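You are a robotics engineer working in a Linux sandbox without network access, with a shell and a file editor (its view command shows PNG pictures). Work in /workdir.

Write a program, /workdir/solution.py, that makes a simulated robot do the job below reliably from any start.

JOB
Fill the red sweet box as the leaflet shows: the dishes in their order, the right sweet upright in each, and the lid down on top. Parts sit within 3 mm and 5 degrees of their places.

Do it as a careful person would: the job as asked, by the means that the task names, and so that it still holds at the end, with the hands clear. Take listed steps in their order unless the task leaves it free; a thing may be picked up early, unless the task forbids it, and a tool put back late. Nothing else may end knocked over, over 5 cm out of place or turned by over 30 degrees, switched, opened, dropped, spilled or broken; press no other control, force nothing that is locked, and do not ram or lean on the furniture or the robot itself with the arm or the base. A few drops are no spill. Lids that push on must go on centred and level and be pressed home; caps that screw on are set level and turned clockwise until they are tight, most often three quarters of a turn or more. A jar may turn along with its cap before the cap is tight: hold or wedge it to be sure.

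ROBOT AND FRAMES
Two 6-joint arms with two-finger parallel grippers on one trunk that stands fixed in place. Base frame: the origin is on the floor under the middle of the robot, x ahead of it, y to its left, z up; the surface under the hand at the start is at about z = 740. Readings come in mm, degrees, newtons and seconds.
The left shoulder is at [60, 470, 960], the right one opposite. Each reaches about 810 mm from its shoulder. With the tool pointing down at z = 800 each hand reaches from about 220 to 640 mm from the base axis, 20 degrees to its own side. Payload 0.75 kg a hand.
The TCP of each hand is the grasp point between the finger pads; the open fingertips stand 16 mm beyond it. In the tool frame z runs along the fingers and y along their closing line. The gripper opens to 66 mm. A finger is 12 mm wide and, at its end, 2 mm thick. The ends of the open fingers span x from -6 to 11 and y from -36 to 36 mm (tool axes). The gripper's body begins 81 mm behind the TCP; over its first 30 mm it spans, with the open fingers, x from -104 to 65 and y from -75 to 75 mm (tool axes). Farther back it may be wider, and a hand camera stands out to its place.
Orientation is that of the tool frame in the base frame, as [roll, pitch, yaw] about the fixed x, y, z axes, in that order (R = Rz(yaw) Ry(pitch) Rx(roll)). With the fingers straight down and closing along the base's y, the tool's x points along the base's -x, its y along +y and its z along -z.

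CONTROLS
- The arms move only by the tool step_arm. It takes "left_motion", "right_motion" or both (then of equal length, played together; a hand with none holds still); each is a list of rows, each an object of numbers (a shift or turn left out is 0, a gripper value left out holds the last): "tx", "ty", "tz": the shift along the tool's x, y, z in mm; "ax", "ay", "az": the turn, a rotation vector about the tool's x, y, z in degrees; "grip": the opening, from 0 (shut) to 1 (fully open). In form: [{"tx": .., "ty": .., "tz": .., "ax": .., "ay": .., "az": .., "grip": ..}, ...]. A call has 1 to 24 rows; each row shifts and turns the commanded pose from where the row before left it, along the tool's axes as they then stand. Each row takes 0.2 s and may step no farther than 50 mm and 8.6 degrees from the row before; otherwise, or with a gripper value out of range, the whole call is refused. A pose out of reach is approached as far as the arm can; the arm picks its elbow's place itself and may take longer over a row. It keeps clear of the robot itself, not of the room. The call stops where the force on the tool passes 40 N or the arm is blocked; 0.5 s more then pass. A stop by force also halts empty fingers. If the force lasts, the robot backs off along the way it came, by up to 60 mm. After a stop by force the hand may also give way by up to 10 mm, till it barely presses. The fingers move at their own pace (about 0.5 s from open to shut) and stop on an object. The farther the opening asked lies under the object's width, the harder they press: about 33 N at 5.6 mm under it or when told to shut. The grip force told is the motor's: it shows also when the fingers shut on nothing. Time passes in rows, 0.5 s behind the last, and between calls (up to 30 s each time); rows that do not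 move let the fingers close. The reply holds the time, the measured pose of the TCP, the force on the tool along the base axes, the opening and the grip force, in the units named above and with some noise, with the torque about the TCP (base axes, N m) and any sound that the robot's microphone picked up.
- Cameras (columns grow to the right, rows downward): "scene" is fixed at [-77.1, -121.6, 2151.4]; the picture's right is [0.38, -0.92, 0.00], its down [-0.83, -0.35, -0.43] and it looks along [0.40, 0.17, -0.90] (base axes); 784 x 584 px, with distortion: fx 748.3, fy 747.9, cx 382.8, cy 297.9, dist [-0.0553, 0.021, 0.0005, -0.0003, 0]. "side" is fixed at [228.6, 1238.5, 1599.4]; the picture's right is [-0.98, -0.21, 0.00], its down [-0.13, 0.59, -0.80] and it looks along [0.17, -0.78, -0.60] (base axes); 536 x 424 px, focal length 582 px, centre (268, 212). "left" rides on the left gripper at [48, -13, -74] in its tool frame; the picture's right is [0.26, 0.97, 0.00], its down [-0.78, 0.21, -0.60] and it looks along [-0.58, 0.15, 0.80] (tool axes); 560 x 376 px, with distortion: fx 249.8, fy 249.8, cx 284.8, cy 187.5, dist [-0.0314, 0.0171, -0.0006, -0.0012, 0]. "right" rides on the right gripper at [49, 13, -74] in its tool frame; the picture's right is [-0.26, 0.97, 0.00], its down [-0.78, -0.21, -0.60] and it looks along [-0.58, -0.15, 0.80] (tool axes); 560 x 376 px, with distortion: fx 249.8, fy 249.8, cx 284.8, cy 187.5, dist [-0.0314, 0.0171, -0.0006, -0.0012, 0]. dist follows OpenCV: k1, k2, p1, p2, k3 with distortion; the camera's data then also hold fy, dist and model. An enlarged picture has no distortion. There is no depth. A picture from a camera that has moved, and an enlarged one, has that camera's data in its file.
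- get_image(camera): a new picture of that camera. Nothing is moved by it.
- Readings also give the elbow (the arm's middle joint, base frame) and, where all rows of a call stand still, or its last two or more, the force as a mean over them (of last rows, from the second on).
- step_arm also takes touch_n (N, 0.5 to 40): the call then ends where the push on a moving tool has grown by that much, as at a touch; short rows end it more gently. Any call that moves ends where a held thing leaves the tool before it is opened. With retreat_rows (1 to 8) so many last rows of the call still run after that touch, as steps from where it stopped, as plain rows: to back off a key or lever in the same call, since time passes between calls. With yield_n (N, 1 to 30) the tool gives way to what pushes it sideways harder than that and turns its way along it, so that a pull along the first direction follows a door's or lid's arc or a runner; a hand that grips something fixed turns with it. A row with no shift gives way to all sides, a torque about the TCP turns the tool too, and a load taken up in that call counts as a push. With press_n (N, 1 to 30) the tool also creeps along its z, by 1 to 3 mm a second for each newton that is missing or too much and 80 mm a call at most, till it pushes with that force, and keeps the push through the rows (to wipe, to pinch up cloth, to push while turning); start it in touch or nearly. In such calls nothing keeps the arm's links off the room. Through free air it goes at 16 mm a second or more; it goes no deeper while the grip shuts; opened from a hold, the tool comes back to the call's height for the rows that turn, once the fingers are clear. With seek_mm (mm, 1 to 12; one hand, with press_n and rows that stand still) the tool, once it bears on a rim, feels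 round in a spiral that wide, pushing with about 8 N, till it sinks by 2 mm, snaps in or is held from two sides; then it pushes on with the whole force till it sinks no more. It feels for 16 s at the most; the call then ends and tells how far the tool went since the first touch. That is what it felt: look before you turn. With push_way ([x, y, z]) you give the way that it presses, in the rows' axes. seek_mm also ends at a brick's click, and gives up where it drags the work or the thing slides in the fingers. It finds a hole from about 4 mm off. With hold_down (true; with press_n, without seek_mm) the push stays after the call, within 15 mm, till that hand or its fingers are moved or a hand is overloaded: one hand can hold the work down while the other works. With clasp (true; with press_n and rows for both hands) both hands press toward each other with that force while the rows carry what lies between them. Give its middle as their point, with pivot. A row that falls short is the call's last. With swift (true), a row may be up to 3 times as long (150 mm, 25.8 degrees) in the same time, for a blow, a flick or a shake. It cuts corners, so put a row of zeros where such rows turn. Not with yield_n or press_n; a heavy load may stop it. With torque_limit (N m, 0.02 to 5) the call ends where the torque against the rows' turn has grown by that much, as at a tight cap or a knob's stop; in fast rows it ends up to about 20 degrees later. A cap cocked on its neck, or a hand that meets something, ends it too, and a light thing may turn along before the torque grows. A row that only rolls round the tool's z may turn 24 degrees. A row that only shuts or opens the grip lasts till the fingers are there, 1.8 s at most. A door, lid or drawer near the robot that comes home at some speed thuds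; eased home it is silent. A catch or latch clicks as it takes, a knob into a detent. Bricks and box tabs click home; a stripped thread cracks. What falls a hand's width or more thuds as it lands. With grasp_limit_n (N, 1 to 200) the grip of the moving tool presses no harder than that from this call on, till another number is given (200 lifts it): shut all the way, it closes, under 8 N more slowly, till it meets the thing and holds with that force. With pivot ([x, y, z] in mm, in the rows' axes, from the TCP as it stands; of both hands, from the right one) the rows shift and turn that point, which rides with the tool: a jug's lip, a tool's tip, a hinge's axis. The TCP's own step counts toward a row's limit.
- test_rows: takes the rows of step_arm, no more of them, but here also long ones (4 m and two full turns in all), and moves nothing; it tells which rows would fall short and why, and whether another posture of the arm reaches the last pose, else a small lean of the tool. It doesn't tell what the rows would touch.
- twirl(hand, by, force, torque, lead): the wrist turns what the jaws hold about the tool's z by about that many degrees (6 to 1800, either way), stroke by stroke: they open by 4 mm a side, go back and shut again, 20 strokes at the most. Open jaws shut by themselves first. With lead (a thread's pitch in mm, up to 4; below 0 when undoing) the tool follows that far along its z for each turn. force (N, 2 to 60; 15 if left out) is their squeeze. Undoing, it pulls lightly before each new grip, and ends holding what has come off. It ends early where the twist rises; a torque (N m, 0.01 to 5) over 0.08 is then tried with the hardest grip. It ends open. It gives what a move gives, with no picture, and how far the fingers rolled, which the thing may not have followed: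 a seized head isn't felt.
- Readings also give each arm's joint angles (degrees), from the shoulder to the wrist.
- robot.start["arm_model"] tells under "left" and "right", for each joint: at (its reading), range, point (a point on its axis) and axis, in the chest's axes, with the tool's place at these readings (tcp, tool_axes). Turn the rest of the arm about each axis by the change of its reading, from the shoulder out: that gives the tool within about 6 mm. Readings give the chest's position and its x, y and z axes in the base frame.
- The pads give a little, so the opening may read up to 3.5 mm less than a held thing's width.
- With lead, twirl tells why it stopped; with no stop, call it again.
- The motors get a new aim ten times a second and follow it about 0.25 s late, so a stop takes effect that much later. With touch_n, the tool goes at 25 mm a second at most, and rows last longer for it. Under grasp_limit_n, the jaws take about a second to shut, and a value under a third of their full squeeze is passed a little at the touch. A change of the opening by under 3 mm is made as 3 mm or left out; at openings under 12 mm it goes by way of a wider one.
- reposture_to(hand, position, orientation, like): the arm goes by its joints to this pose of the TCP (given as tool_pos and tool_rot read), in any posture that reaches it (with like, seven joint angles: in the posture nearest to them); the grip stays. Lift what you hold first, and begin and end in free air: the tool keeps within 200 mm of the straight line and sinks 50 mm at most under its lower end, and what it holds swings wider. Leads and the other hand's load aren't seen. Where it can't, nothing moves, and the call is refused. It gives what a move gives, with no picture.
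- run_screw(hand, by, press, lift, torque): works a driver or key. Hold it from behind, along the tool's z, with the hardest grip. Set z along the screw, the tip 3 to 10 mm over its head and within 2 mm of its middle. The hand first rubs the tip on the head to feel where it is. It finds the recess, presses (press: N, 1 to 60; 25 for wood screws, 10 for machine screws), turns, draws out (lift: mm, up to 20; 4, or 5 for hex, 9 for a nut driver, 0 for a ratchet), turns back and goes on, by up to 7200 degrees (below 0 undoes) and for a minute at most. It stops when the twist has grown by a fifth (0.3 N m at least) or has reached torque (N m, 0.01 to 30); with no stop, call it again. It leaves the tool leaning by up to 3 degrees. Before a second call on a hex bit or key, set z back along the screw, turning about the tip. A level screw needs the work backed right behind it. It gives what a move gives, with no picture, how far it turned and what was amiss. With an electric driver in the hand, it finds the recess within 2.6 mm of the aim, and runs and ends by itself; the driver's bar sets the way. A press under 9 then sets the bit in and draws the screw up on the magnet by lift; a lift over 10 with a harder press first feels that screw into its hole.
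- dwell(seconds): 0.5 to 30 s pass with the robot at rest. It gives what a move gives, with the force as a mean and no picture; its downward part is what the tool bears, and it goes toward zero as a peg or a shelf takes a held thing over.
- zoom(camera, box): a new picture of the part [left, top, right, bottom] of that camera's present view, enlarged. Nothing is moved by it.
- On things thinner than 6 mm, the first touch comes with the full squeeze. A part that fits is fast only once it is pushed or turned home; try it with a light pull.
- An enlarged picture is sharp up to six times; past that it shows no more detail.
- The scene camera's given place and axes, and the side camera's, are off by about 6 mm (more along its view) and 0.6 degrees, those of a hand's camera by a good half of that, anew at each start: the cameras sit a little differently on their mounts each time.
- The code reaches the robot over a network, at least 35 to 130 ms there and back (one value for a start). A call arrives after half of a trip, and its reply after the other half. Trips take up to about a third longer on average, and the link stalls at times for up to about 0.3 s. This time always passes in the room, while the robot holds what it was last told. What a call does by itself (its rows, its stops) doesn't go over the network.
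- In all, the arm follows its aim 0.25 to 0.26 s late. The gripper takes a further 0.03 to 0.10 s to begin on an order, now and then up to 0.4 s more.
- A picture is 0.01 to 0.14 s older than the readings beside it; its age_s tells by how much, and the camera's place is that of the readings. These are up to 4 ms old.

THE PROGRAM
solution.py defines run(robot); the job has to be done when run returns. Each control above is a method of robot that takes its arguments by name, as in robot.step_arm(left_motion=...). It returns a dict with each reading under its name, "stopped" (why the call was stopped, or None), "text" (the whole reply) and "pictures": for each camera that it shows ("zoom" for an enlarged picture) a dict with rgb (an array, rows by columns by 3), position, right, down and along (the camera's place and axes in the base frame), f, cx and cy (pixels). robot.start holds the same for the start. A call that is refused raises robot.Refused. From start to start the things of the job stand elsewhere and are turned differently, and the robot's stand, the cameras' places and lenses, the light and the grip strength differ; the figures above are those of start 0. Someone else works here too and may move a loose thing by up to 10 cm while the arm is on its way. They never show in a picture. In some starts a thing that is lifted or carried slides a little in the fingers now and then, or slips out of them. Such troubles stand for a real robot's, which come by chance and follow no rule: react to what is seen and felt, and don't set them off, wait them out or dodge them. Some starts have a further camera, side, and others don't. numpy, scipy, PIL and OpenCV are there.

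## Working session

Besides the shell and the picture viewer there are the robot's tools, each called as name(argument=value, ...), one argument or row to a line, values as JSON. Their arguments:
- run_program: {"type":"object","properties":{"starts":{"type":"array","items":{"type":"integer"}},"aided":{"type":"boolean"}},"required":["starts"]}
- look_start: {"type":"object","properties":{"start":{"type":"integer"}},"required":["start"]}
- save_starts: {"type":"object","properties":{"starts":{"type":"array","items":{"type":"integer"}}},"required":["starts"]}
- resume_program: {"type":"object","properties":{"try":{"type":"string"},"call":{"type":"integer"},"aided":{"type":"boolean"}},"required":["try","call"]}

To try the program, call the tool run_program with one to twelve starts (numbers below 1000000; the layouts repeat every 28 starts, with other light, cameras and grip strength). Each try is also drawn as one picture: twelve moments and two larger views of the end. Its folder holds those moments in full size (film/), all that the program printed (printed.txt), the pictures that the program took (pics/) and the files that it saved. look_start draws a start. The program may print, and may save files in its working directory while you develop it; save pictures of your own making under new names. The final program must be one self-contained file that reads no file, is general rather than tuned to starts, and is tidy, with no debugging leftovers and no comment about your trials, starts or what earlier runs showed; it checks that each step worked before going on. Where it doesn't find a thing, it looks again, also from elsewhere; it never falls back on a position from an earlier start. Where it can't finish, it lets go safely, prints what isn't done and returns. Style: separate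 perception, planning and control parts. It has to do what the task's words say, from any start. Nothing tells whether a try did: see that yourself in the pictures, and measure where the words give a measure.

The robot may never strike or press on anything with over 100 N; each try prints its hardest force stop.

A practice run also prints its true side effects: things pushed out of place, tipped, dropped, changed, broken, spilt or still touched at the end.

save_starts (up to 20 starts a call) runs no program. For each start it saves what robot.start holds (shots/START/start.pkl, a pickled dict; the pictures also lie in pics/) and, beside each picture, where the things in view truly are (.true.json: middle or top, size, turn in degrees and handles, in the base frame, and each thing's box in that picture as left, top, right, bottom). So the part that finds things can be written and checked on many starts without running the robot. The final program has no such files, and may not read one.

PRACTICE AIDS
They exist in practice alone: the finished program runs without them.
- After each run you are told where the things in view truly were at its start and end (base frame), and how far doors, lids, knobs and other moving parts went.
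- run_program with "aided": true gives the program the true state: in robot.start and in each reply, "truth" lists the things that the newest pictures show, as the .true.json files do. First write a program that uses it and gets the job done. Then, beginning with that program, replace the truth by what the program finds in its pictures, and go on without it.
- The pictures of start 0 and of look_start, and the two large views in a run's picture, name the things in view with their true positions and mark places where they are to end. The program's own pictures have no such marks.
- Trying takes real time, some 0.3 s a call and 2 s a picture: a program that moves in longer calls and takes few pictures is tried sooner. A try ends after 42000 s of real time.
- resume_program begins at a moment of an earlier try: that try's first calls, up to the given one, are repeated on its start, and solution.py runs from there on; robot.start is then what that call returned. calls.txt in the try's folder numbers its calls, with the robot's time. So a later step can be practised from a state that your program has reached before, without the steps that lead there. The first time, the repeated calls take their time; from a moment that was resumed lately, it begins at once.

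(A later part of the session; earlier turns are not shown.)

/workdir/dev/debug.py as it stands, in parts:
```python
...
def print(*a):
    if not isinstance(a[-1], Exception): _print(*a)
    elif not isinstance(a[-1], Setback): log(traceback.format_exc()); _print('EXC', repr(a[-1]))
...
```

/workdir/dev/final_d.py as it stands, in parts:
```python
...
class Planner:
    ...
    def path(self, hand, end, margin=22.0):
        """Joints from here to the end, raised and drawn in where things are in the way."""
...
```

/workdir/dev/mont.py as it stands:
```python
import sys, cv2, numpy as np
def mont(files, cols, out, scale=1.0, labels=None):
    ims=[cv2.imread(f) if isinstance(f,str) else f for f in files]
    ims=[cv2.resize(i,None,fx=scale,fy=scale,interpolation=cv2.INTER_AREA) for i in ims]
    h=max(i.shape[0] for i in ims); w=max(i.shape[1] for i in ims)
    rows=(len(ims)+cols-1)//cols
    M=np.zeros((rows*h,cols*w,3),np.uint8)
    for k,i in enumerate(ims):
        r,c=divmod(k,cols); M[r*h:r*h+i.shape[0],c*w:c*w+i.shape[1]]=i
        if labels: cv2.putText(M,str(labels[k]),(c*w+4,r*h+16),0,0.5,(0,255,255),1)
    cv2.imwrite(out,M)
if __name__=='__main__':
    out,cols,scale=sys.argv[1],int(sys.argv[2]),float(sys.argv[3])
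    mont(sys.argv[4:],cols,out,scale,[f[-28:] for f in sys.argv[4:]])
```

View /workdir/dev/m1.png

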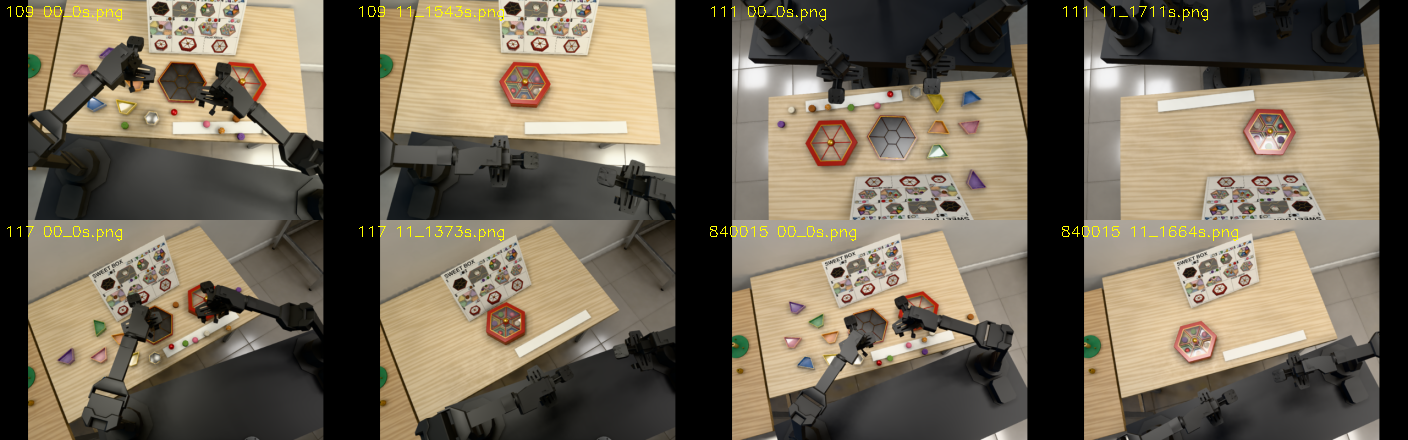

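```bash
cd /workdir && cmp solution.py dev/final_d.py && echo same && cat src/*.py | cmp - solution.py; wc -l solution.py; python -c "
for s in (61615,72810,83453,91157,45603,66670,123456,234567,345678,456789,567890,678901): print(s, s%28)"; grep -n "truth\|open(\|pickle\|imwrite\|\.save" solution.py | head; cat dev/measure.py
```

```text
same
2597 solution.py
61615 15
72810 10
83453 13
91157 17
45603 19
66670 2
123456 4
234567 11
345678 18
456789 25
567890 22
678901 13
"""Lines: start; box x y yaw; white, pink, yellow, green, blue, orange, purple x y yaw; mooncake, tea, taro, foil, sesame, almond, peach x y; lid x y yaw"""
import sys, numpy as np
w=lambda a,p:(a+p/2)%p-p/2
for l in sys.stdin:
    v=np.array(l.split(),float)
    if not len(v): continue
    st,box,D,S,lid=int(v[0]),v[1:4],v[4:25].reshape(7,3),v[25:39].reshape(7,2),v[39:42]
    a0=np.degrees(np.arctan2(*(D[1,:2]-box[:2])[::-1])); a0-=w(a0-box[2]-30,60); A=a0+60*np.arange(6)
    P=np.vstack([box[:2],box[:2]+62.5*np.c_[np.cos(np.radians(A)),np.sin(np.radians(A))]])
    yaw=np.r_[w(D[0,2]-box[2],60),w(D[1:,2]-A+90,360),w(lid[2]-box[2],60)]
    n=lambda x:np.linalg.norm(x,axis=-1)
    print(st,'dishes',n(D[:,:2]-P).max().round(1),'sweets',n(S-P).max().round(1),'in dish',n(S-D[:,:2]).max().round(1),'lid',n(lid[:2]-box[:2]).round(1),'turn',np.abs(yaw).max().round(1))
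```

run_program(
  starts=[61615,72810,83453,91157,45603,66670],
  aided=false,
)

```text
start 61615: the program ran to its end; ended at 1043 s after 706 calls; force stops 0; side effects: none; picture: runs/031_start61615/film.png
truly, at the start (base frame, mm): lacquer sweet box middle [492.0, 3.0, 748.0], turned -96.0 degrees; white centre dish middle [345.0, 121.0, 753.0], turned 11.0 degrees; pink fan dish middle [560.0, 417.0, 753.0], turned -114.0 degrees; yellow fan dish middle [392.0, 247.0, 753.0], turned -108.0 degrees; green fan dish middle [618.0, 248.0, 753.0], turned -81.0 degrees; blue fan dish middle [429.0, 374.0, 753.0], turned 59.0 degrees; orange fan dish middle [507.0, 212.0, 753.0], turned -99.0 degrees; purple fan dish middle [743.0, 341.0, 753.0], turned -127.0 degrees; small mooncake middle [337.0, -548.0, 749.0], turned -172.0 degrees; green tea cake middle [287.0, -42.0, 753.0], turned 147.0 degrees; taro cake middle [251.0, -229.0, 749.0], turned -100.0 degrees; red foil sweet middle [286.0, 20.0, 750.0], turned 33.0 degrees; sesame ball middle [311.0, -252.0, 759.0], turned 140.0 degrees; almond cake middle [331.0, -307.0, 753.0], turned -82.0 degrees; peach bun middle [315.0, -162.0, 760.0], turned 132.0 degrees; sweet box lid middle [473.0, -288.0, 770.0], turned -96.0 degrees
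truly, at the end (base frame, mm): lacquer sweet box middle [457.0, 154.0, 748.0], turned -96.0 degrees; white centre dish middle [457.0, 153.0, 758.0], turned 83.0 degrees; pink fan dish middle [518.0, 147.0, 758.0], turned -96.0 degrees; yellow fan dish middle [494.0, 204.0, 758.0], turned -37.0 degrees; green fan dish middle [432.0, 211.0, 758.0], turned 24.0 degrees; blue fan dish middle [395.0, 161.0, 758.0], turned 84.0 degrees; orange fan dish middle [420.0, 105.0, 758.0], turned 144.0 degrees; purple fan dish middle [482.0, 97.0, 758.0], turned -157.0 degrees; small mooncake middle [457.0, 153.0, 758.0], turned -43.0 degrees; green tea cake middle [518.0, 147.0, 758.0], turned -160.0 degrees; taro cake middle [495.0, 204.0, 758.0], turned -63.0 degrees; red foil sweet middle [431.0, 211.0, 759.0], turned 56.0 degrees; sesame ball middle [394.0, 160.0, 762.0], turned 178.0 degrees; almond cake middle [420.0, 105.0, 757.0], turned 2.0 degrees; peach bun middle [480.0, 97.0, 763.0], turned 155.0 degrees; sweet box lid middle [457.0, 155.0, 779.0], turned 24.0 degrees
The box is filled and shut.

start 72810: the program ran to its end; ended at 1089 s after 751 calls; force stops 0; side effects: none; picture: runs/031_start72810/film.png
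truly, at the start (base frame, mm): lacquer sweet box middle [512.0, 103.0, 748.0], turned -90.0 degrees; white centre dish middle [301.0, 288.0, 753.0], turned 101.0 degrees; pink fan dish middle [439.0, 428.0, 753.0], turned -83.0 degrees; yellow fan dish middle [326.0, 414.0, 753.0], turned 177.0 degrees; green fan dish middle [587.0, 320.0, 753.0], turned -77.0 degrees; blue fan dish middle [382.0, 556.0, 753.0], turned -171.0 degrees; orange fan dish middle [421.0, 305.0, 753.0], turned -93.0 degrees; purple fan dish middle [526.0, 530.0, 753.0], turned -94.0 degrees; small mooncake middle [349.0, -192.0, 753.0], turned -159.0 degrees; green tea cake middle [338.0, 212.0, 749.0], turned -35.0 degrees; taro cake middle [361.0, -295.0, 753.0], turned 110.0 degrees; red foil sweet middle [298.0, 151.0, 750.0], turned 107.0 degrees; sesame ball middle [324.0, -135.0, 753.0], turned -131.0 degrees; almond cake middle [513.0, -234.0, 748.0], turned 38.0 degrees; peach bun middle [320.0, -54.0, 754.0], turned -117.0 degrees; sweet box lid middle [662.0, -146.0, 770.0], turned -175.0 degrees
truly, at the end (base frame, mm): lacquer sweet box middle [491.0, 155.0, 748.0], turned -91.0 degrees; white centre dish middle [490.0, 156.0, 758.0], turned 149.0 degrees; pink fan dish middle [553.0, 154.0, 758.0], turned -90.0 degrees; yellow fan dish middle [523.0, 209.0, 758.0], turned -31.0 degrees; green fan dish middle [461.0, 210.0, 758.0], turned 30.0 degrees; blue fan dish middle [429.0, 156.0, 758.0], turned 89.0 degrees; orange fan dish middle [459.0, 102.0, 758.0], turned 149.0 degrees; purple fan dish middle [521.0, 100.0, 758.0], turned -151.0 degrees; small mooncake middle [491.0, 155.0, 758.0], turned -169.0 degrees; green tea cake middle [553.0, 155.0, 758.0], turned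 10.0 degrees; taro cake middle [523.0, 209.0, 758.0], turned 109.0 degrees; red foil sweet middle [461.0, 209.0, 759.0], turned 106.0 degrees; sesame ball middle [430.0, 156.0, 762.0], turned -80.0 degrees; almond cake middle [459.0, 101.0, 757.0], turned 22.0 degrees; peach bun middle [520.0, 100.0, 763.0], turned -72.0 degrees; sweet box lid middle [491.0, 154.0, 779.0], turned -91.0 degrees
The box is filled and shut.

start 83453: the program ran to its end; ended at 1031 s after 758 calls; force stops 0; side effects: none; picture: runs/031_start83453/film.png
truly, at the start (base frame, mm): lacquer sweet box middle [513.0, 82.0, 748.0], turned -87.0 degrees; white centre dish middle [308.0, 173.0, 753.0], turned -93.0 degrees; pink fan dish middle [484.0, 442.0, 753.0], turned -103.0 degrees; yellow fan dish middle [329.0, 292.0, 753.0], turned -70.0 degrees; green fan dish middle [539.0, 305.0, 753.0], turned -96.0 degrees; blue fan dish middle [361.0, 433.0, 753.0], turned -45.0 degrees; orange fan dish middle [445.0, 293.0, 753.0], turned -91.0 degrees; purple fan dish middle [647.0, 417.0, 753.0], turned -69.0 degrees; small mooncake middle [361.0, -273.0, 755.0], turned 107.0 degrees; green tea cake middle [303.0, -120.0, 752.0], turned -47.0 degrees; taro cake middle [435.0, -448.0, 749.0], turned 49.0 degrees; red foil sweet middle [292.0, 69.0, 753.0], turned -154.0 degrees; sesame ball middle [365.0, -87.0, 759.0], turned 91.0 degrees; almond cake middle [515.0, -421.0, 748.0], turned -70.0 degrees; peach bun middle [363.0, -214.0, 760.0], turned 168.0 degrees; sweet box lid middle [577.0, -207.0, 770.0], turned -84.0 degrees
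truly, at the end (base frame, mm): lacquer sweet box middle [466.0, 123.0, 748.0], turned -87.0 degrees; white centre dish middle [465.0, 124.0, 758.0], turned -26.0 degrees; pink fan dish middle [529.0, 126.0, 758.0], turned -87.0 degrees; yellow fan dish middle [493.0, 179.0, 758.0], turned -27.0 degrees; green fan dish middle [432.0, 175.0, 758.0], turned 34.0 degrees; blue fan dish middle [403.0, 119.0, 758.0], turned 93.0 degrees; orange fan dish middle [438.0, 67.0, 758.0], turned 154.0 degrees; purple fan dish middle [500.0, 72.0, 758.0], turned -147.0 degrees; small mooncake middle [466.0, 124.0, 758.0], turned 147.0 degrees; green tea cake middle [528.0, 128.0, 758.0], turned -21.0 degrees; taro cake middle [493.0, 178.0, 758.0], turned 105.0 degrees; red foil sweet middle [433.0, 175.0, 759.0], turned -159.0 degrees; sesame ball middle [403.0, 119.0, 762.0], turned 130.0 degrees; almond cake middle [437.0, 67.0, 757.0], turned -66.0 degrees; peach bun middle [500.0, 71.0, 763.0], turned -158.0 degrees; sweet box lid middle [466.0, 124.0, 779.0], turned -87.0 degrees
Setback: white has moved
The box is filled and shut.

start 91157: the program ran to its end; ended at 1288 s after 876 calls; force stops 0; side effects: none; picture: runs/031_start91157/film.png
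truly, at the start (base frame, mm): lacquer sweet box middle [531.0, -30.0, 748.0], turned -104.0 degrees; white centre dish middle [362.0, 105.0, 753.0], turned -90.0 degrees; pink fan dish middle [562.0, 338.0, 753.0], turned -110.0 degrees; yellow fan dish middle [409.0, 261.0, 753.0], turned 6.0 degrees; green fan dish middle [635.0, 209.0, 753.0], turned -88.0 degrees; blue fan dish middle [435.0, 399.0, 753.0], turned -101.0 degrees; orange fan dish middle [528.0, 180.0, 753.0], turned -103.0 degrees; purple fan dish middle [754.0, 347.0, 753.0], turned 25.0 degrees; small mooncake middle [308.0, -281.0, 755.0], turned -51.0 degrees; green tea cake middle [271.0, -376.0, 753.0], turned -7.0 degrees; taro cake middle [428.0, -542.0, 749.0], turned -23.0 degrees; red foil sweet middle [377.0, 1.0, 756.0], turned -100.0 degrees; sesame ball middle [321.0, -198.0, 759.0], turned -113.0 degrees; almond cake middle [256.0, -497.0, 748.0], turned 68.0 degrees; peach bun middle [270.0, -113.0, 754.0], turned -85.0 degrees; sweet box lid middle [485.0, -314.0, 770.0], turned -96.0 degrees
truly, at the end (base frame, mm): lacquer sweet box middle [483.0, 193.0, 748.0], turned -106.0 degrees; white centre dish middle [483.0, 193.0, 758.0], turned -106.0 degrees; pink fan dish middle [542.0, 177.0, 758.0], turned -106.0 degrees; yellow fan dish middle [527.0, 236.0, 758.0], turned -47.0 degrees; green fan dish middle [468.0, 254.0, 758.0], turned 14.0 degrees; blue fan dish middle [423.0, 210.0, 758.0], turned 74.0 degrees; orange fan dish middle [439.0, 150.0, 758.0], turned 134.0 degrees; purple fan dish middle [499.0, 133.0, 758.0], turned -166.0 degrees; small mooncake middle [482.0, 193.0, 758.0], turned -51.0 degrees; green tea cake middle [543.0, 176.0, 758.0], turned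 -11.0 degrees; taro cake middle [527.0, 236.0, 758.0], turned 26.0 degrees; red foil sweet middle [468.0, 254.0, 759.0], turned -63.0 degrees; sesame ball middle [423.0, 210.0, 762.0], turned -79.0 degrees; almond cake middle [438.0, 150.0, 757.0], turned 112.0 degrees; peach bun middle [497.0, 134.0, 763.0], turned -80.0 degrees; sweet box lid middle [483.0, 193.0, 779.0], turned -46.0 degrees
The box is filled and shut.

start 45603: the program ran to its end; ended at 1146 s after 822 calls; force stops 0; side effects: none; picture: runs/031_start45603/film.png
truly, at the start (base frame, mm): lacquer sweet box middle [494.0, 75.0, 748.0], turned -85.0 degrees; white centre dish middle [315.0, 156.0, 753.0], turned -82.0 degrees; pink fan dish middle [531.0, 547.0, 753.0], turned -125.0 degrees; yellow fan dish middle [299.0, 262.0, 753.0], turned -116.0 degrees; green fan dish middle [544.0, 281.0, 753.0], turned -84.0 degrees; blue fan dish middle [349.0, 543.0, 753.0], turned 35.0 degrees; orange fan dish middle [450.0, 293.0, 753.0], turned -88.0 degrees; purple fan dish middle [666.0, 368.0, 753.0], turned 1.0 degrees; small mooncake middle [310.0, -219.0, 749.0], turned -53.0 degrees; green tea cake middle [292.0, -74.0, 749.0], turned -91.0 degrees; taro cake middle [475.0, -467.0, 749.0], turned 41.0 degrees; red foil sweet middle [329.0, 88.0, 756.0], turned 12.0 degrees; sesame ball middle [441.0, -111.0, 755.0], turned 95.0 degrees; almond cake middle [450.0, -385.0, 748.0], turned -127.0 degrees; peach bun middle [319.0, 27.0, 760.0], turned 76.0 degrees; sweet box lid middle [536.0, -209.0, 770.0], turned -79.0 degrees
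truly, at the end (base frame, mm): lacquer sweet box middle [455.0, 130.0, 748.0], turned -85.0 degrees; white centre dish middle [455.0, 130.0, 758.0], turned -25.0 degrees; pink fan dish middle [517.0, 136.0, 758.0], turned -85.0 degrees; yellow fan dish middle [481.0, 186.0, 758.0], turned -25.0 degrees; green fan dish middle [419.0, 181.0, 758.0], turned 35.0 degrees; blue fan dish middle [392.0, 126.0, 758.0], turned 95.0 degrees; orange fan dish middle [427.0, 74.0, 758.0], turned 154.0 degrees; purple fan dish middle [491.0, 79.0, 758.0], turned -145.0 degrees; small mooncake middle [455.0, 129.0, 758.0], turned -28.0 degrees; green tea cake middle [517.0, 135.0, 758.0], turned -12.0 degrees; taro cake middle [481.0, 187.0, 758.0], turned 96.0 degrees; red foil sweet middle [419.0, 181.0, 759.0], turned 8.0 degrees; sesame ball middle [393.0, 125.0, 762.0], turned 39.0 degrees; almond cake middle [427.0, 74.0, 757.0], turned -140.0 degrees; peach bun middle [490.0, 79.0, 763.0], turned 96.0 degrees; sweet box lid middle [455.0, 131.0, 779.0], turned -85.0 degrees
Setback: the left arm stopped in row 24 (left hand): the held thing left the tool; the commanded pose is now the measured one
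The box is filled and shut.

start 66670: the program ran to its end; ended at 1255 s after 848 calls; force stops 0; side effects: none; picture: runs/031_start66670/film.png
truly, at the start (base frame, mm): lacquer sweet box middle [523.0, 72.0, 748.0], turned -89.0 degrees; white centre dish middle [346.0, 203.0, 753.0], turned 175.0 degrees; pink fan dish middle [540.0, 449.0, 753.0], turned -95.0 degrees; yellow fan dish middle [393.0, 307.0, 753.0], turned 50.0 degrees; green fan dish middle [636.0, 310.0, 753.0], turned -122.0 degrees; blue fan dish middle [446.0, 489.0, 753.0], turned -81.0 degrees; orange fan dish middle [514.0, 330.0, 753.0], turned -90.0 degrees; purple fan dish middle [751.0, 467.0, 753.0], turned 0.0 degrees; small mooncake middle [372.0, -179.0, 754.0], turned -15.0 degrees; green tea cake middle [374.0, -261.0, 749.0], turned 78.0 degrees; taro cake middle [309.0, -87.0, 753.0], turned 139.0 degrees; red foil sweet middle [319.0, 77.0, 752.0], turned 12.0 degrees; sesame ball middle [304.0, 13.0, 753.0], turned -62.0 degrees; almond cake middle [401.0, -423.0, 748.0], turned 71.0 degrees; peach bun middle [302.0, -153.0, 757.0], turned 128.0 degrees; sweet box lid middle [528.0, -203.0, 770.0], turned -98.0 degrees
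truly, at the end (base frame, mm): lacquer sweet box middle [499.0, 172.0, 748.0], turned -89.0 degrees; white centre dish middle [499.0, 173.0, 758.0], turned -149.0 degrees; pink fan dish middle [561.0, 174.0, 758.0], turned -89.0 degrees; yellow fan dish middle [530.0, 227.0, 758.0], turned -29.0 degrees; green fan dish middle [467.0, 226.0, 758.0], turned 31.0 degrees; blue fan dish middle [437.0, 171.0, 758.0], turned 91.0 degrees; orange fan dish middle [469.0, 117.0, 758.0], turned 151.0 degrees; purple fan dish middle [531.0, 118.0, 758.0], turned -149.0 degrees; small mooncake middle [499.0, 172.0, 758.0], turned 14.0 degrees; green tea cake middle [561.0, 175.0, 758.0], turned 139.0 degrees; taro cake middle [529.0, 226.0, 758.0], turned 156.0 degrees; red foil sweet middle [467.0, 226.0, 759.0], turned 29.0 degrees; sesame ball middle [437.0, 171.0, 762.0], turned -28.0 degrees; almond cake middle [469.0, 118.0, 757.0], turned 153.0 degrees; peach bun middle [532.0, 118.0, 763.0], turned 142.0 degrees; sweet box lid middle [499.0, 171.0, 779.0], turned -29.0 degrees
Setback: purple is not where it was
The box is filled and shut.
```

```bash
cd /workdir/dev && python measure.py <<'E'
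61615 457 154 -96 457 153 83 518 147 -96 494 204 -37 432 211 24 395 161 84 420 105 144 482 97 -157 457 153 518 147 495 204 431 211 394 160 420 105 480 97 457 155 24
72810 491 155 -91 490 156 149 553 154 -90 523 209 -31 461 210 30 429 156 89 459 102 149 521 100 -151 491 155 553 155 523 209 461 209 430 156 459 101 520 100 491 154 -91
83453 466 123 -87 465 124 -26 529 126 -87 493 179 -27 432 175 34 403 119 93 438 67 154 500 72 -147 466 124 528 128 493 178 433 175 403 119 437 67 500 71 466 124 -87
91157 483 193 -106 483 193 -106 542 177 -106 527 236 -47 468 254 14 423 210 74 439 150 134 499 133 -166 482 193 543 176 527 236 468 254 423 210 438 150 497 134 483 193 -46
45603 455 130 -85 455 130 -25 517 136 -85 481 186 -25 419 181 35 392 126 95 427 74 154 491 79 -145 455 129 517 135 481 187 419 181 393 125 427 74 490 79 455 131 -85
66670 499 172 -89 499 173 -149 561 174 -89 530 227 -29 467 226 31 437 171 91 469 117 151 531 118 -149 499 172 561 175 529 226 467 226 437 171 469 118 532 118 499 171 -29
E
python leaf2.py ../runs/031_*; cat leaf2.py; ls ../runs/031_start45603 ../runs/031_start45603/film
```

```text
61615 dishes 1.6 sweets 2.4 in dish 2.0 lid 1.0 turn 1.0
72810 dishes 1.4 sweets 1.5 in dish 1.4 lid 1.0 turn 1.0
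83453 dishes 1.4 sweets 1.8 in dish 2.2 lid 1.0 turn 1.0
91157 dishes 1.6 sweets 2.0 in dish 2.2 lid 0.0 turn 1.0
45603 dishes 1.7 sweets 1.7 in dish 1.4 lid 1.0 turn 1.0
66670 dishes 1.0 sweets 2.0 in dish 1.4 lid 1.0 turn 0.0
031_start45603 found in 0 last 1092.6 of 1146.1 []
031_start61615 found in 0 last 996.5 of 1042.7 []
031_start66670 found in 0 last 1217.6 of 1255.2 []
031_start72810 found in 0 last 1047.4 of 1089.2 []
031_start83453 found in 0 last 982.4 of 1030.9 []
031_start91157 found in 0 last 1250.7 of 1287.7 []
"""Follows the leaflet's picture through all whole scene pictures of a try."""
import sys,os,glob,cv2,json,numpy as np
from lib import *
def view(f,j):
    d=json.load(open(j)); d['rgb']=cv2.imread(f)[:,:,::-1].copy(); return View(d)
def find(v):
    w=World(); w.put('scene camera',None,v.told_pose,(1e-3,)*6); s=Shot(w,'scene',v); w.table=s.table_outline()
    e=Eyes.__new__(Eyes); e.world=w; e.discover(['leaflet'],[(s,WORK_AREA)]); s.study()
    return w.place('leaflet') if 'leaflet' in w.things else None
for r in sys.argv[1:]:
    r='/workdir/runs/'+os.path.basename(r); C=[l.split() for l in open(r+'/calls.txt')]
    P=sorted([f for f in os.listdir(r+'/pics') if f.endswith('.png') and int(f.split('_')[0])>0],key=lambda f:int(f.split('_')[0]))
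    I=[c for c in C if c[3] in('get_image','zoom')]
    S=[(c[1],r+'/pics/'+p) for c,p in zip(I,P) if p.endswith('scene.png')][1:]
    for k in range(4):
        v=view(S[k][1],S[k][1][:-3]+'json'); a=find(v)
        if a is not None: break
    if a is None: print(r,'none'); continue
    uv=v.pixels(apply(inverse(v.told_pose)@a,np.array([(15,-150,0),(15,150,0),(170,-150,0),(170,150,0.)])))
    x0,y0=np.maximum(uv.min(0),12).astype(int); x1,y1=uv.max(0).astype(int); g=lambda f:cv2.imread(f,0)
    T=g(S[0][1])[y0:y1,x0:x1]; out=[]; last=(0,0)
    for t,f in S:
        m=cv2.matchTemplate(g(f),T,cv2.TM_CCOEFF_NORMED); _,sc,_,p=cv2.minMaxLoc(m); d=(int(p[0]-x0),int(p[1]-y0))
        if d!=last: out.append((t,d,round(sc,2))); last=d
    print(os.path.basename(r),'found in',k,'last',S[-1][0],'of',C[-1][1],out)
../runs/031_start45603:
calls.txt
film
film.png
pics
printed.txt
solution.py

../runs/031_start45603/film:
00_0s.png
01_51s.png
02_101s.png
03_182s.png
04_279s.png
05_357s.png
06_475s.png
07_578s.png
08_681s.png
09_846s.png
10_970s.png
11_1146s.png
```

View /workdir/runs/031_start45603/film.png

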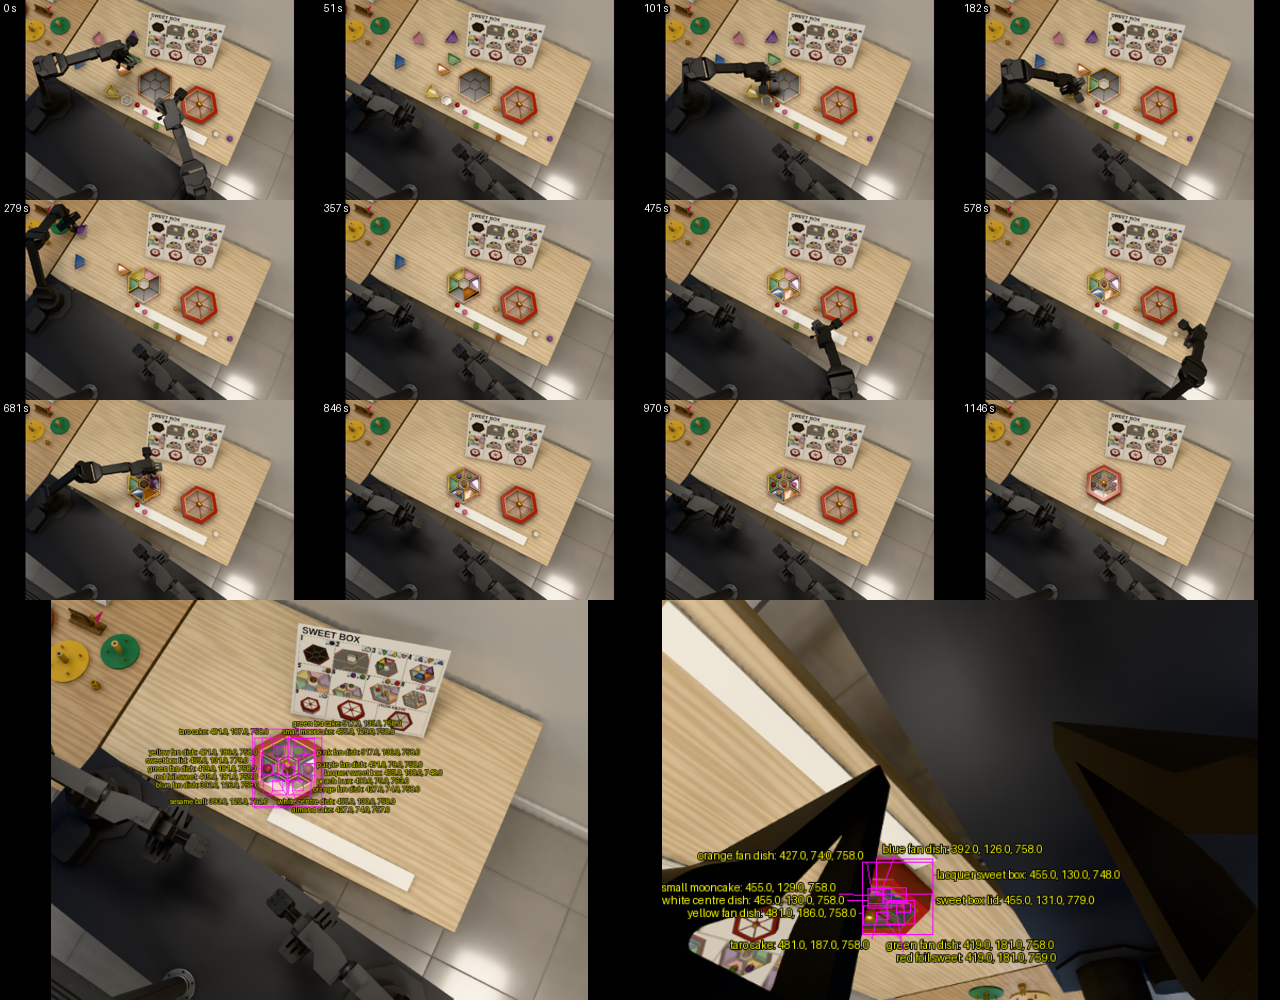

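```bash
cd /workdir && cat runs/031_start45603/printed.txt; grep -n -i "left the tool\|stopped" runs/031_start45603/calls.txt | head; head -5 runs/031_start45603/calls.txt | cut -c1-200; cat dev/surv.py; cat dev/pg.py
```

```text
Setback: the left arm stopped in row 24 (left hand): the held thing left the tool; the commanded pose is now the measured one
The box is filled and shut.
1 0.1 s get_image
2 0.2 s get_image
3 0.3 s get_image
4 3.5 s step_arm
5 6.8 s step_arm
import sys,os,cv2
from mont import mont
ims=[];lab=[]
for run in sys.argv[1:]:
    r='/workdir/runs/'+run; C=[l.split() for l in open(r+'/calls.txt')]
    P=sorted([f for f in os.listdir(r+'/pics') if f.endswith('.png') and int(f.split('_')[0])>0],key=lambda f:int(f.split('_')[0]))
    I=[c for c in C if c[3] in('get_image','zoom')]
    S=[i for i in range(len(I)-15) if I[i][3]=='get_image' and all(c[3]=='zoom' for c in I[i+1:i+16])]
    print(run,[I[i][1] for i in S]); last=-99
    for i in S[1:]:
        if float(I[i][1])-last<100: continue
        last=float(I[i][1]); H=[j for j in range(i) if P[j].endswith(('left.png','right.png'))][-2:]
        B=[j for j in range(H[0]) if P[j].endswith('scene.png')][-1]
        for j in [B]+H+[i]: ims.append(cv2.resize(cv2.imread(r+'/pics/'+P[j]),(500,350))); lab.append(run[9:]+' '+I[j][1]+' '+P[j])
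mont(ims[:24],4,'/workdir/dev/m1.png',.85,lab)
import sys,os,cv2
from mont import mont
run,t0,t1=sys.argv[1],float(sys.argv[2]),float(sys.argv[3]); out=sys.argv[4] if len(sys.argv)>4 else 'm1.png'
r='/workdir/runs/'+run; C=[l.split() for l in open(r+'/calls.txt')]
P=sorted([f for f in os.listdir(r+'/pics') if f.endswith('.png') and int(f.split('_')[0])>0],key=lambda f:int(f.split('_')[0]))
I=[c for c in C if c[3] in('get_image','zoom')]
S=[(c,p) for c,p in zip(I,P) if t0<=float(c[1])<=t1 and c[3]=='get_image']
print([(c[0],p) for c,p in S])
mont([cv2.resize(cv2.imread(r+'/pics/'+p),(560,376)) for c,p in S[:16]],4,'/workdir/dev/'+out,.75,[c[1]+' '+p for c,p in S])
```

run_program(
  starts=[123456,234567,345678,456789,567890,678908],
  aided=false,
)

```text
start 123456: the program ran to its end; ended at 1254 s after 875 calls; force stops 0; side effects: none; picture: runs/032_start123456/film.png
truly, at the start (base frame, mm): lacquer sweet box middle [525.0, 29.0, 748.0], turned -90.0 degrees; white centre dish middle [318.0, 106.0, 753.0], turned 101.0 degrees; pink fan dish middle [535.0, 405.0, 753.0], turned 102.0 degrees; yellow fan dish middle [355.0, 225.0, 753.0], turned 96.0 degrees; green fan dish middle [566.0, 217.0, 753.0], turned -89.0 degrees; blue fan dish middle [351.0, 381.0, 753.0], turned -86.0 degrees; orange fan dish middle [475.0, 242.0, 753.0], turned -102.0 degrees; purple fan dish middle [743.0, 273.0, 753.0], turned -108.0 degrees; small mooncake middle [346.0, -469.0, 749.0], turned 16.0 degrees; green tea cake middle [651.0, -143.0, 749.0], turned -8.0 degrees; taro cake middle [336.0, -376.0, 755.0], turned -67.0 degrees; red foil sweet middle [332.0, 3.0, 756.0], turned 21.0 degrees; sesame ball middle [532.0, -212.0, 753.0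], turned 140.0 degrees; almond cake middle [373.0, -254.0, 754.0], turned -93.0 degrees; peach bun middle [315.0, -70.0, 757.0], turned 133.0 degrees; sweet box lid middle [525.0, -367.0, 770.0], turned 91.0 degrees
truly, at the end (base frame, mm): lacquer sweet box middle [461.0, 155.0, 748.0], turned -90.0 degrees; white centre dish middle [461.0, 155.0, 758.0], turned 150.0 degrees; pink fan dish middle [524.0, 154.0, 758.0], turned -90.0 degrees; yellow fan dish middle [491.0, 209.0, 758.0], turned -31.0 degrees; green fan dish middle [429.0, 210.0, 758.0], turned 30.0 degrees; blue fan dish middle [398.0, 156.0, 758.0], turned 89.0 degrees; orange fan dish middle [430.0, 101.0, 758.0], turned 150.0 degrees; purple fan dish middle [492.0, 101.0, 758.0], turned -151.0 degrees; small mooncake middle [460.0, 154.0, 758.0], turned 43.0 degrees; green tea cake middle [522.0, 155.0, 758.0], turned 45.0 degrees; taro cake middle [491.0, 209.0, 758.0], turned -15.0 degrees; red foil sweet middle [429.0, 208.0, 759.0], turned 49.0 degrees; sesame ball middle [398.0, 155.0, 762.0], turned -149.0 degrees; almond cake middle [430.0, 102.0, 757.0], turned -123.0 degrees; peach bun middle [492.0, 100.0, 763.0], turned -178.0 degrees; sweet box lid middle [461.0, 154.0, 779.0], turned 150.0 degrees
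The box is filled and shut.

start 234567: the program ran to its end; ended at 1123 s after 775 calls; force stops 0; side effects: none; picture: runs/032_start234567/film.png
truly, at the start (base frame, mm): lacquer sweet box middle [514.0, -8.0, 748.0], turned -108.0 degrees; white centre dish middle [365.0, 135.0, 753.0], turned -106.0 degrees; pink fan dish middle [548.0, 357.0, 753.0], turned -102.0 degrees; yellow fan dish middle [408.0, 233.0, 753.0], turned -92.0 degrees; green fan dish middle [709.0, 312.0, 753.0], turned -106.0 degrees; blue fan dish middle [442.0, 373.0, 753.0], turned -119.0 degrees; orange fan dish middle [539.0, 220.0, 753.0], turned -99.0 degrees; purple fan dish middle [698.0, 441.0, 753.0], turned 67.0 degrees; small mooncake middle [249.0, -213.0, 753.0], turned -105.0 degrees; green tea cake middle [318.0, -259.0, 753.0], turned 96.0 degrees; taro cake middle [342.0, -148.0, 753.0], turned -52.0 degrees; red foil sweet middle [364.0, 55.0, 756.0], turned 60.0 degrees; sesame ball middle [301.0, -46.0, 759.0], turned 145.0 degrees; almond cake middle [255.0, -137.0, 748.0], turned -27.0 degrees; peach bun middle [329.0, 230.0, 754.0], turned -49.0 degrees; sweet box lid middle [469.0, -282.0, 770.0], turned -107.0 degrees
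truly, at the end (base frame, mm): lacquer sweet box middle [503.0, 209.0, 748.0], turned -109.0 degrees; white centre dish middle [503.0, 210.0, 758.0], turned -108.0 degrees; pink fan dish middle [562.0, 188.0, 758.0], turned -109.0 degrees; yellow fan dish middle [550.0, 250.0, 758.0], turned -49.0 degrees; green fan dish middle [491.0, 271.0, 758.0], turned 11.0 degrees; blue fan dish middle [444.0, 229.0, 758.0], turned 71.0 degrees; orange fan dish middle [455.0, 168.0, 758.0], turned 131.0 degrees; purple fan dish middle [516.0, 148.0, 758.0], turned -169.0 degrees; small mooncake middle [502.0, 208.0, 758.0], turned 154.0 degrees; green tea cake middle [562.0, 187.0, 758.0], turned 164.0 degrees; taro cake middle [549.0, 250.0, 758.0], turned -3.0 degrees; red foil sweet middle [490.0, 272.0, 759.0], turned 69.0 degrees; sesame ball middle [444.0, 228.0, 762.0], turned 158.0 degrees; almond cake middle [456.0, 168.0, 757.0], turned -23.0 degrees; peach bun middle [515.0, 148.0, 763.0], turned -45.0 degrees; sweet box lid middle [503.0, 210.0, 779.0], turned -49.0 degrees
The box is filled and shut.

start 345678: the program ran to its end; ended at 1031 s after 756 calls; force stops 0; side effects: none; picture: runs/032_start345678/film.png
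truly, at the start (base frame, mm): lacquer sweet box middle [516.0, 48.0, 748.0], turned -72.0 degrees; white centre dish middle [295.0, 148.0, 753.0], turned -164.0 degrees; pink fan dish middle [434.0, 472.0, 753.0], turned -162.0 degrees; yellow fan dish middle [302.0, 251.0, 753.0], turned -81.0 degrees; green fan dish middle [544.0, 304.0, 753.0], turned 102.0 degrees; blue fan dish middle [295.0, 378.0, 753.0], turned -73.0 degrees; orange fan dish middle [455.0, 247.0, 753.0], turned -65.0 degrees; purple fan dish middle [629.0, 450.0, 753.0], turned 125.0 degrees; small mooncake middle [376.0, -218.0, 755.0], turned -79.0 degrees; green tea cake middle [340.0, -27.0, 755.0], turned -79.0 degrees; taro cake middle [320.0, -90.0, 754.0], turned 162.0 degrees; red foil sweet middle [363.0, 38.0, 754.0], turned 155.0 degrees; sesame ball middle [320.0, -166.0, 753.0], turned 72.0 degrees; almond cake middle [382.0, -374.0, 754.0], turned -125.0 degrees; peach bun middle [406.0, -156.0, 757.0], turned 43.0 degrees; sweet box lid middle [574.0, -217.0, 770.0], turned -74.0 degrees
truly, at the end (base frame, mm): lacquer sweet box middle [451.0, 147.0, 748.0], turned -74.0 degrees; white centre dish middle [451.0, 146.0, 758.0], turned -134.0 degrees; pink fan dish middle [512.0, 163.0, 758.0], turned -74.0 degrees; yellow fan dish middle [466.0, 207.0, 758.0], turned -15.0 degrees; green fan dish middle [406.0, 191.0, 758.0], turned 46.0 degrees; blue fan dish middle [391.0, 131.0, 758.0], turned 106.0 degrees; orange fan dish middle [437.0, 86.0, 758.0], turned 166.0 degrees; purple fan dish middle [495.0, 103.0, 758.0], turned -134.0 degrees; small mooncake middle [451.0, 146.0, 758.0], turned -69.0 degrees; green tea cake middle [511.0, 163.0, 758.0], turned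 -49.0 degrees; taro cake middle [465.0, 207.0, 758.0], turned -174.0 degrees; red foil sweet middle [407.0, 191.0, 759.0], turned -176.0 degrees; sesame ball middle [390.0, 130.0, 762.0], turned 88.0 degrees; almond cake middle [436.0, 86.0, 757.0], turned -140.0 degrees; peach bun middle [495.0, 104.0, 763.0], turned 88.0 degrees; sweet box lid middle [452.0, 147.0, 779.0], turned -14.0 degrees
The box is filled and shut.

start 456789: the program ran to its end; ended at 1009 s after 711 calls; force stops 0; side effects: none; picture: runs/032_start456789/film.png
truly, at the start (base frame, mm): lacquer sweet box middle [513.0, 145.0, 748.0], turned -83.0 degrees; white centre dish middle [314.0, 250.0, 753.0], turned 91.0 degrees; pink fan dish middle [488.0, 611.0, 753.0], turned 95.0 degrees; yellow fan dish middle [342.0, 378.0, 753.0], turned -91.0 degrees; green fan dish middle [487.0, 483.0, 753.0], turned 99.0 degrees; blue fan dish middle [333.0, 522.0, 753.0], turned -111.0 degrees; orange fan dish middle [459.0, 352.0, 753.0], turned -72.0 degrees; purple fan dish middle [594.0, 507.0, 753.0], turned 86.0 degrees; small mooncake middle [377.0, -123.0, 753.0], turned 54.0 degrees; green tea cake middle [263.0, 363.0, 749.0], turned 27.0 degrees; taro cake middle [299.0, -151.0, 752.0], turned 10.0 degrees; red foil sweet middle [360.0, 157.0, 750.0], turned -170.0 degrees; sesame ball middle [309.0, -62.0, 759.0], turned -23.0 degrees; almond cake middle [338.0, -259.0, 754.0], turned -116.0 degrees; peach bun middle [328.0, 7.0, 760.0], turned -156.0 degrees; sweet box lid middle [544.0, -124.0, 770.0], turned -85.0 degrees
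truly, at the end (base frame, mm): lacquer sweet box middle [483.0, 182.0, 748.0], turned -83.0 degrees; white centre dish middle [483.0, 181.0, 758.0], turned 157.0 degrees; pink fan dish middle [545.0, 190.0, 758.0], turned -82.0 degrees; yellow fan dish middle [507.0, 239.0, 758.0], turned -22.0 degrees; green fan dish middle [446.0, 231.0, 758.0], turned 38.0 degrees; blue fan dish middle [422.0, 173.0, 758.0], turned 97.0 degrees; orange fan dish middle [460.0, 124.0, 758.0], turned 157.0 degrees; purple fan dish middle [521.0, 132.0, 758.0], turned -142.0 degrees; small mooncake middle [483.0, 181.0, 758.0], turned 91.0 degrees; green tea cake middle [545.0, 190.0, 758.0], turned 57.0 degrees; taro cake middle [507.0, 239.0, 758.0], turned 1.0 degrees; red foil sweet middle [447.0, 230.0, 759.0], turned 118.0 degrees; sesame ball middle [421.0, 174.0, 762.0], turned -37.0 degrees; almond cake middle [459.0, 124.0, 757.0], turned -91.0 degrees; peach bun middle [521.0, 131.0, 763.0], turned -134.0 degrees; sweet box lid middle [483.0, 182.0, 779.0], turned -23.0 degrees
The box is filled and shut.

start 567890: the program ran to its end; ended at 971 s after 714 calls; force stops 0; side effects: none; picture: runs/032_start567890/film.png
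truly, at the start (base frame, mm): lacquer sweet box middle [500.0, 143.0, 748.0], turned -84.0 degrees; white centre dish middle [325.0, 223.0, 753.0], turned -93.0 degrees; pink fan dish middle [432.0, 515.0, 753.0], turned -73.0 degrees; yellow fan dish middle [316.0, 336.0, 753.0], turned -64.0 degrees; green fan dish middle [544.0, 380.0, 753.0], turned -84.0 degrees; blue fan dish middle [295.0, 519.0, 753.0], turned -137.0 degrees; orange fan dish middle [415.0, 386.0, 753.0], turned -86.0 degrees; purple fan dish middle [570.0, 541.0, 753.0], turned 100.0 degrees; small mooncake middle [351.0, -9.0, 755.0], turned 49.0 degrees; green tea cake middle [369.0, 64.0, 753.0], turned 142.0 degrees; taro cake middle [359.0, -111.0, 755.0], turned -7.0 degrees; red foil sweet middle [313.0, 132.0, 756.0], turned 84.0 degrees; sesame ball middle [503.0, -295.0, 753.0], turned -29.0 degrees; almond cake middle [399.0, -368.0, 748.0], turned 63.0 degrees; peach bun middle [265.0, 82.0, 754.0], turned -140.0 degrees; sweet box lid middle [561.0, -110.0, 770.0], turned -82.0 degrees
truly, at the end (base frame, mm): lacquer sweet box middle [480.0, 168.0, 748.0], turned -84.0 degrees; white centre dish middle [479.0, 168.0, 758.0], turned -84.0 degrees; pink fan dish middle [542.0, 174.0, 758.0], turned -84.0 degrees; yellow fan dish middle [505.0, 225.0, 758.0], turned -24.0 degrees; green fan dish middle [444.0, 218.0, 758.0], turned 36.0 degrees; blue fan dish middle [418.0, 161.0, 758.0], turned 96.0 degrees; orange fan dish middle [455.0, 110.0, 758.0], turned 156.0 degrees; purple fan dish middle [516.0, 118.0, 758.0], turned -144.0 degrees; small mooncake middle [479.0, 168.0, 758.0], turned 70.0 degrees; green tea cake middle [541.0, 175.0, 758.0], turned 150.0 degrees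; taro cake middle [505.0, 225.0, 758.0], turned -31.0 degrees; red foil sweet middle [445.0, 219.0, 759.0], turned 109.0 degrees; sesame ball middle [419.0, 160.0, 762.0], turned 23.0 degrees; almond cake middle [456.0, 111.0, 757.0], turned 32.0 degrees; peach bun middle [516.0, 117.0, 763.0], turned -89.0 degrees; sweet box lid middle [480.0, 168.0, 779.0], turned -24.0 degrees
The box is filled and shut.

start 678908: the program ran to its end; ended at 998 s after 736 calls; force stops 0; side effects: none; picture: runs/032_start678908/film.png
truly, at the start (base frame, mm): lacquer sweet box middle [511.0, 245.0, 748.0], turned -74.0 degrees; white centre dish middle [312.0, 306.0, 753.0], turned -62.0 degrees; pink fan dish middle [417.0, 593.0, 753.0], turned -81.0 degrees; yellow fan dish middle [308.0, 426.0, 753.0], turned -71.0 degrees; green fan dish middle [542.0, 456.0, 753.0], turned -78.0 degrees; blue fan dish middle [237.0, 601.0, 753.0], turned 101.0 degrees; orange fan dish middle [395.0, 457.0, 753.0], turned -75.0 degrees; purple fan dish middle [638.0, 575.0, 753.0], turned -160.0 degrees; small mooncake middle [568.0, -252.0, 749.0], turned 172.0 degrees; green tea cake middle [344.0, 138.0, 755.0], turned -76.0 degrees; taro cake middle [419.0, 8.0, 752.0], turned -157.0 degrees; red foil sweet middle [289.0, 200.0, 753.0], turned -60.0 degrees; sesame ball middle [372.0, -178.0, 753.0], turned 89.0 degrees; almond cake middle [429.0, -148.0, 754.0], turned 84.0 degrees; peach bun middle [356.0, 50.0, 760.0], turned -136.0 degrees; sweet box lid middle [605.0, -66.0, 770.0], turned -77.0 degrees
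truly, at the end (base frame, mm): lacquer sweet box middle [511.0, 245.0, 748.0], turned -74.0 degrees; white centre dish middle [510.0, 246.0, 758.0], turned -14.0 degrees; pink fan dish middle [571.0, 262.0, 758.0], turned -74.0 degrees; yellow fan dish middle [527.0, 306.0, 758.0], turned -14.0 degrees; green fan dish middle [467.0, 288.0, 758.0], turned 46.0 degrees; blue fan dish middle [451.0, 229.0, 758.0], turned 106.0 degrees; orange fan dish middle [496.0, 184.0, 758.0], turned 166.0 degrees; purple fan dish middle [556.0, 202.0, 758.0], turned -134.0 degrees; small mooncake middle [511.0, 246.0, 758.0], turned -118.0 degrees; green tea cake middle [569.0, 262.0, 758.0], turned -45.0 degrees; taro cake middle [525.0, 305.0, 758.0], turned -170.0 degrees; red foil sweet middle [466.0, 288.0, 759.0], turned 56.0 degrees; sesame ball middle [451.0, 228.0, 762.0], turned 121.0 degrees; almond cake middle [497.0, 183.0, 757.0], turned 138.0 degrees; peach bun middle [556.0, 201.0, 763.0], turned -105.0 degrees; sweet box lid middle [511.0, 245.0, 779.0], turned -14.0 degrees
The box is filled and shut.
```

```bash
cd /workdir/dev && python measure.py <<'E'
123456 461 155 -90 461 155 150 524 154 -90 491 209 -31 429 210 30 398 156 89 430 101 150 492 101 -151 460 154 522 155 491 209 429 208 398 155 430 102 492 100 461 154 150
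234567 503 209 -109 503 210 -108 562 188 -109 550 250 -49 491 271 11 444 229 71 455 168 131 516 148 -169 502 208 562 187 549 250 490 272 444 228 456 168 515 148 503 210 -49
345678 451 147 -74 451 146 -134 512 163 -74 466 207 -15 406 191 46 391 131 106 437 86 166 495 103 -134 451 146 511 163 465 207 407 191 390 130 436 86 495 104 452 147 -14
456789 483 182 -83 483 181 157 545 190 -82 507 239 -22 446 231 38 422 173 97 460 124 157 521 132 -142 483 181 545 190 507 239 447 230 421 174 459 124 521 131 483 182 -23
567890 480 168 -84 479 168 -84 542 174 -84 505 225 -24 444 218 36 418 161 96 455 110 156 516 118 -144 479 168 541 175 505 225 445 219 419 160 456 111 516 117 480 168 -24
678908 511 245 -74 510 246 -14 571 262 -74 527 306 -14 467 288 46 451 229 106 496 184 166 556 202 -134 511 246 569 262 525 305 466 288 451 228 497 183 556 201 511 245 -14
E
python leaf2.py ../runs/032_*
python surv.py 031_start45603 031_start83453 031_start66670
python - <<'E'
import glob,cv2,os
from mont import mont
ims=[];lab=[]
for r in sorted(glob.glob('../runs/031_*')+glob.glob('../runs/032_*')):
    F=sorted(glob.glob(r+'/film/*.png'))
    for f in (F[0],F[11]):
        ims.append(cv2.imread(f)); lab.append(os.path.basename(r)[9:]+' '+os.path.basename(f))
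mont(ims[:12],4,'m2.png',.58,lab[:12]); mont(ims[12:],4,'m3.png',.58,lab[12:])
E
```

```text
123456 dishes 1.3 sweets 1.5 in dish 2.2 lid 1.0 turn 1.0
234567 dishes 1.1 sweets 2.0 in dish 2.2 lid 1.0 turn 1.0
345678 dishes 1.5 sweets 1.3 in dish 1.4 lid 1.0 turn 1.0
456789 dishes 1.7 sweets 2.5 in dish 1.4 lid 0.0 turn 1.0
567890 dishes 1.0 sweets 1.9 in dish 1.4 lid 0.0 turn 0.0
678908 dishes 1.4 sweets 2.1 in dish 2.2 lid 0.0 turn 0.0
032_start123456 found in 0 last 1209.8 of 1253.8 []
032_start234567 found in 0 last 1082.5 of 1122.6 []
032_start345678 found in 0 last 966.6 of 1030.5 []
032_start456789 found in 0 last 972.6 of 1009.1 []
032_start567890 found in 0 last 932.3 of 970.9 []
032_start678908 found in 0 last 967.6 of 998.4 []
031_start45603 ['6.9', '356.7']
031_start83453 ['6.8']
031_start66670 ['7.0', '295.7']
```

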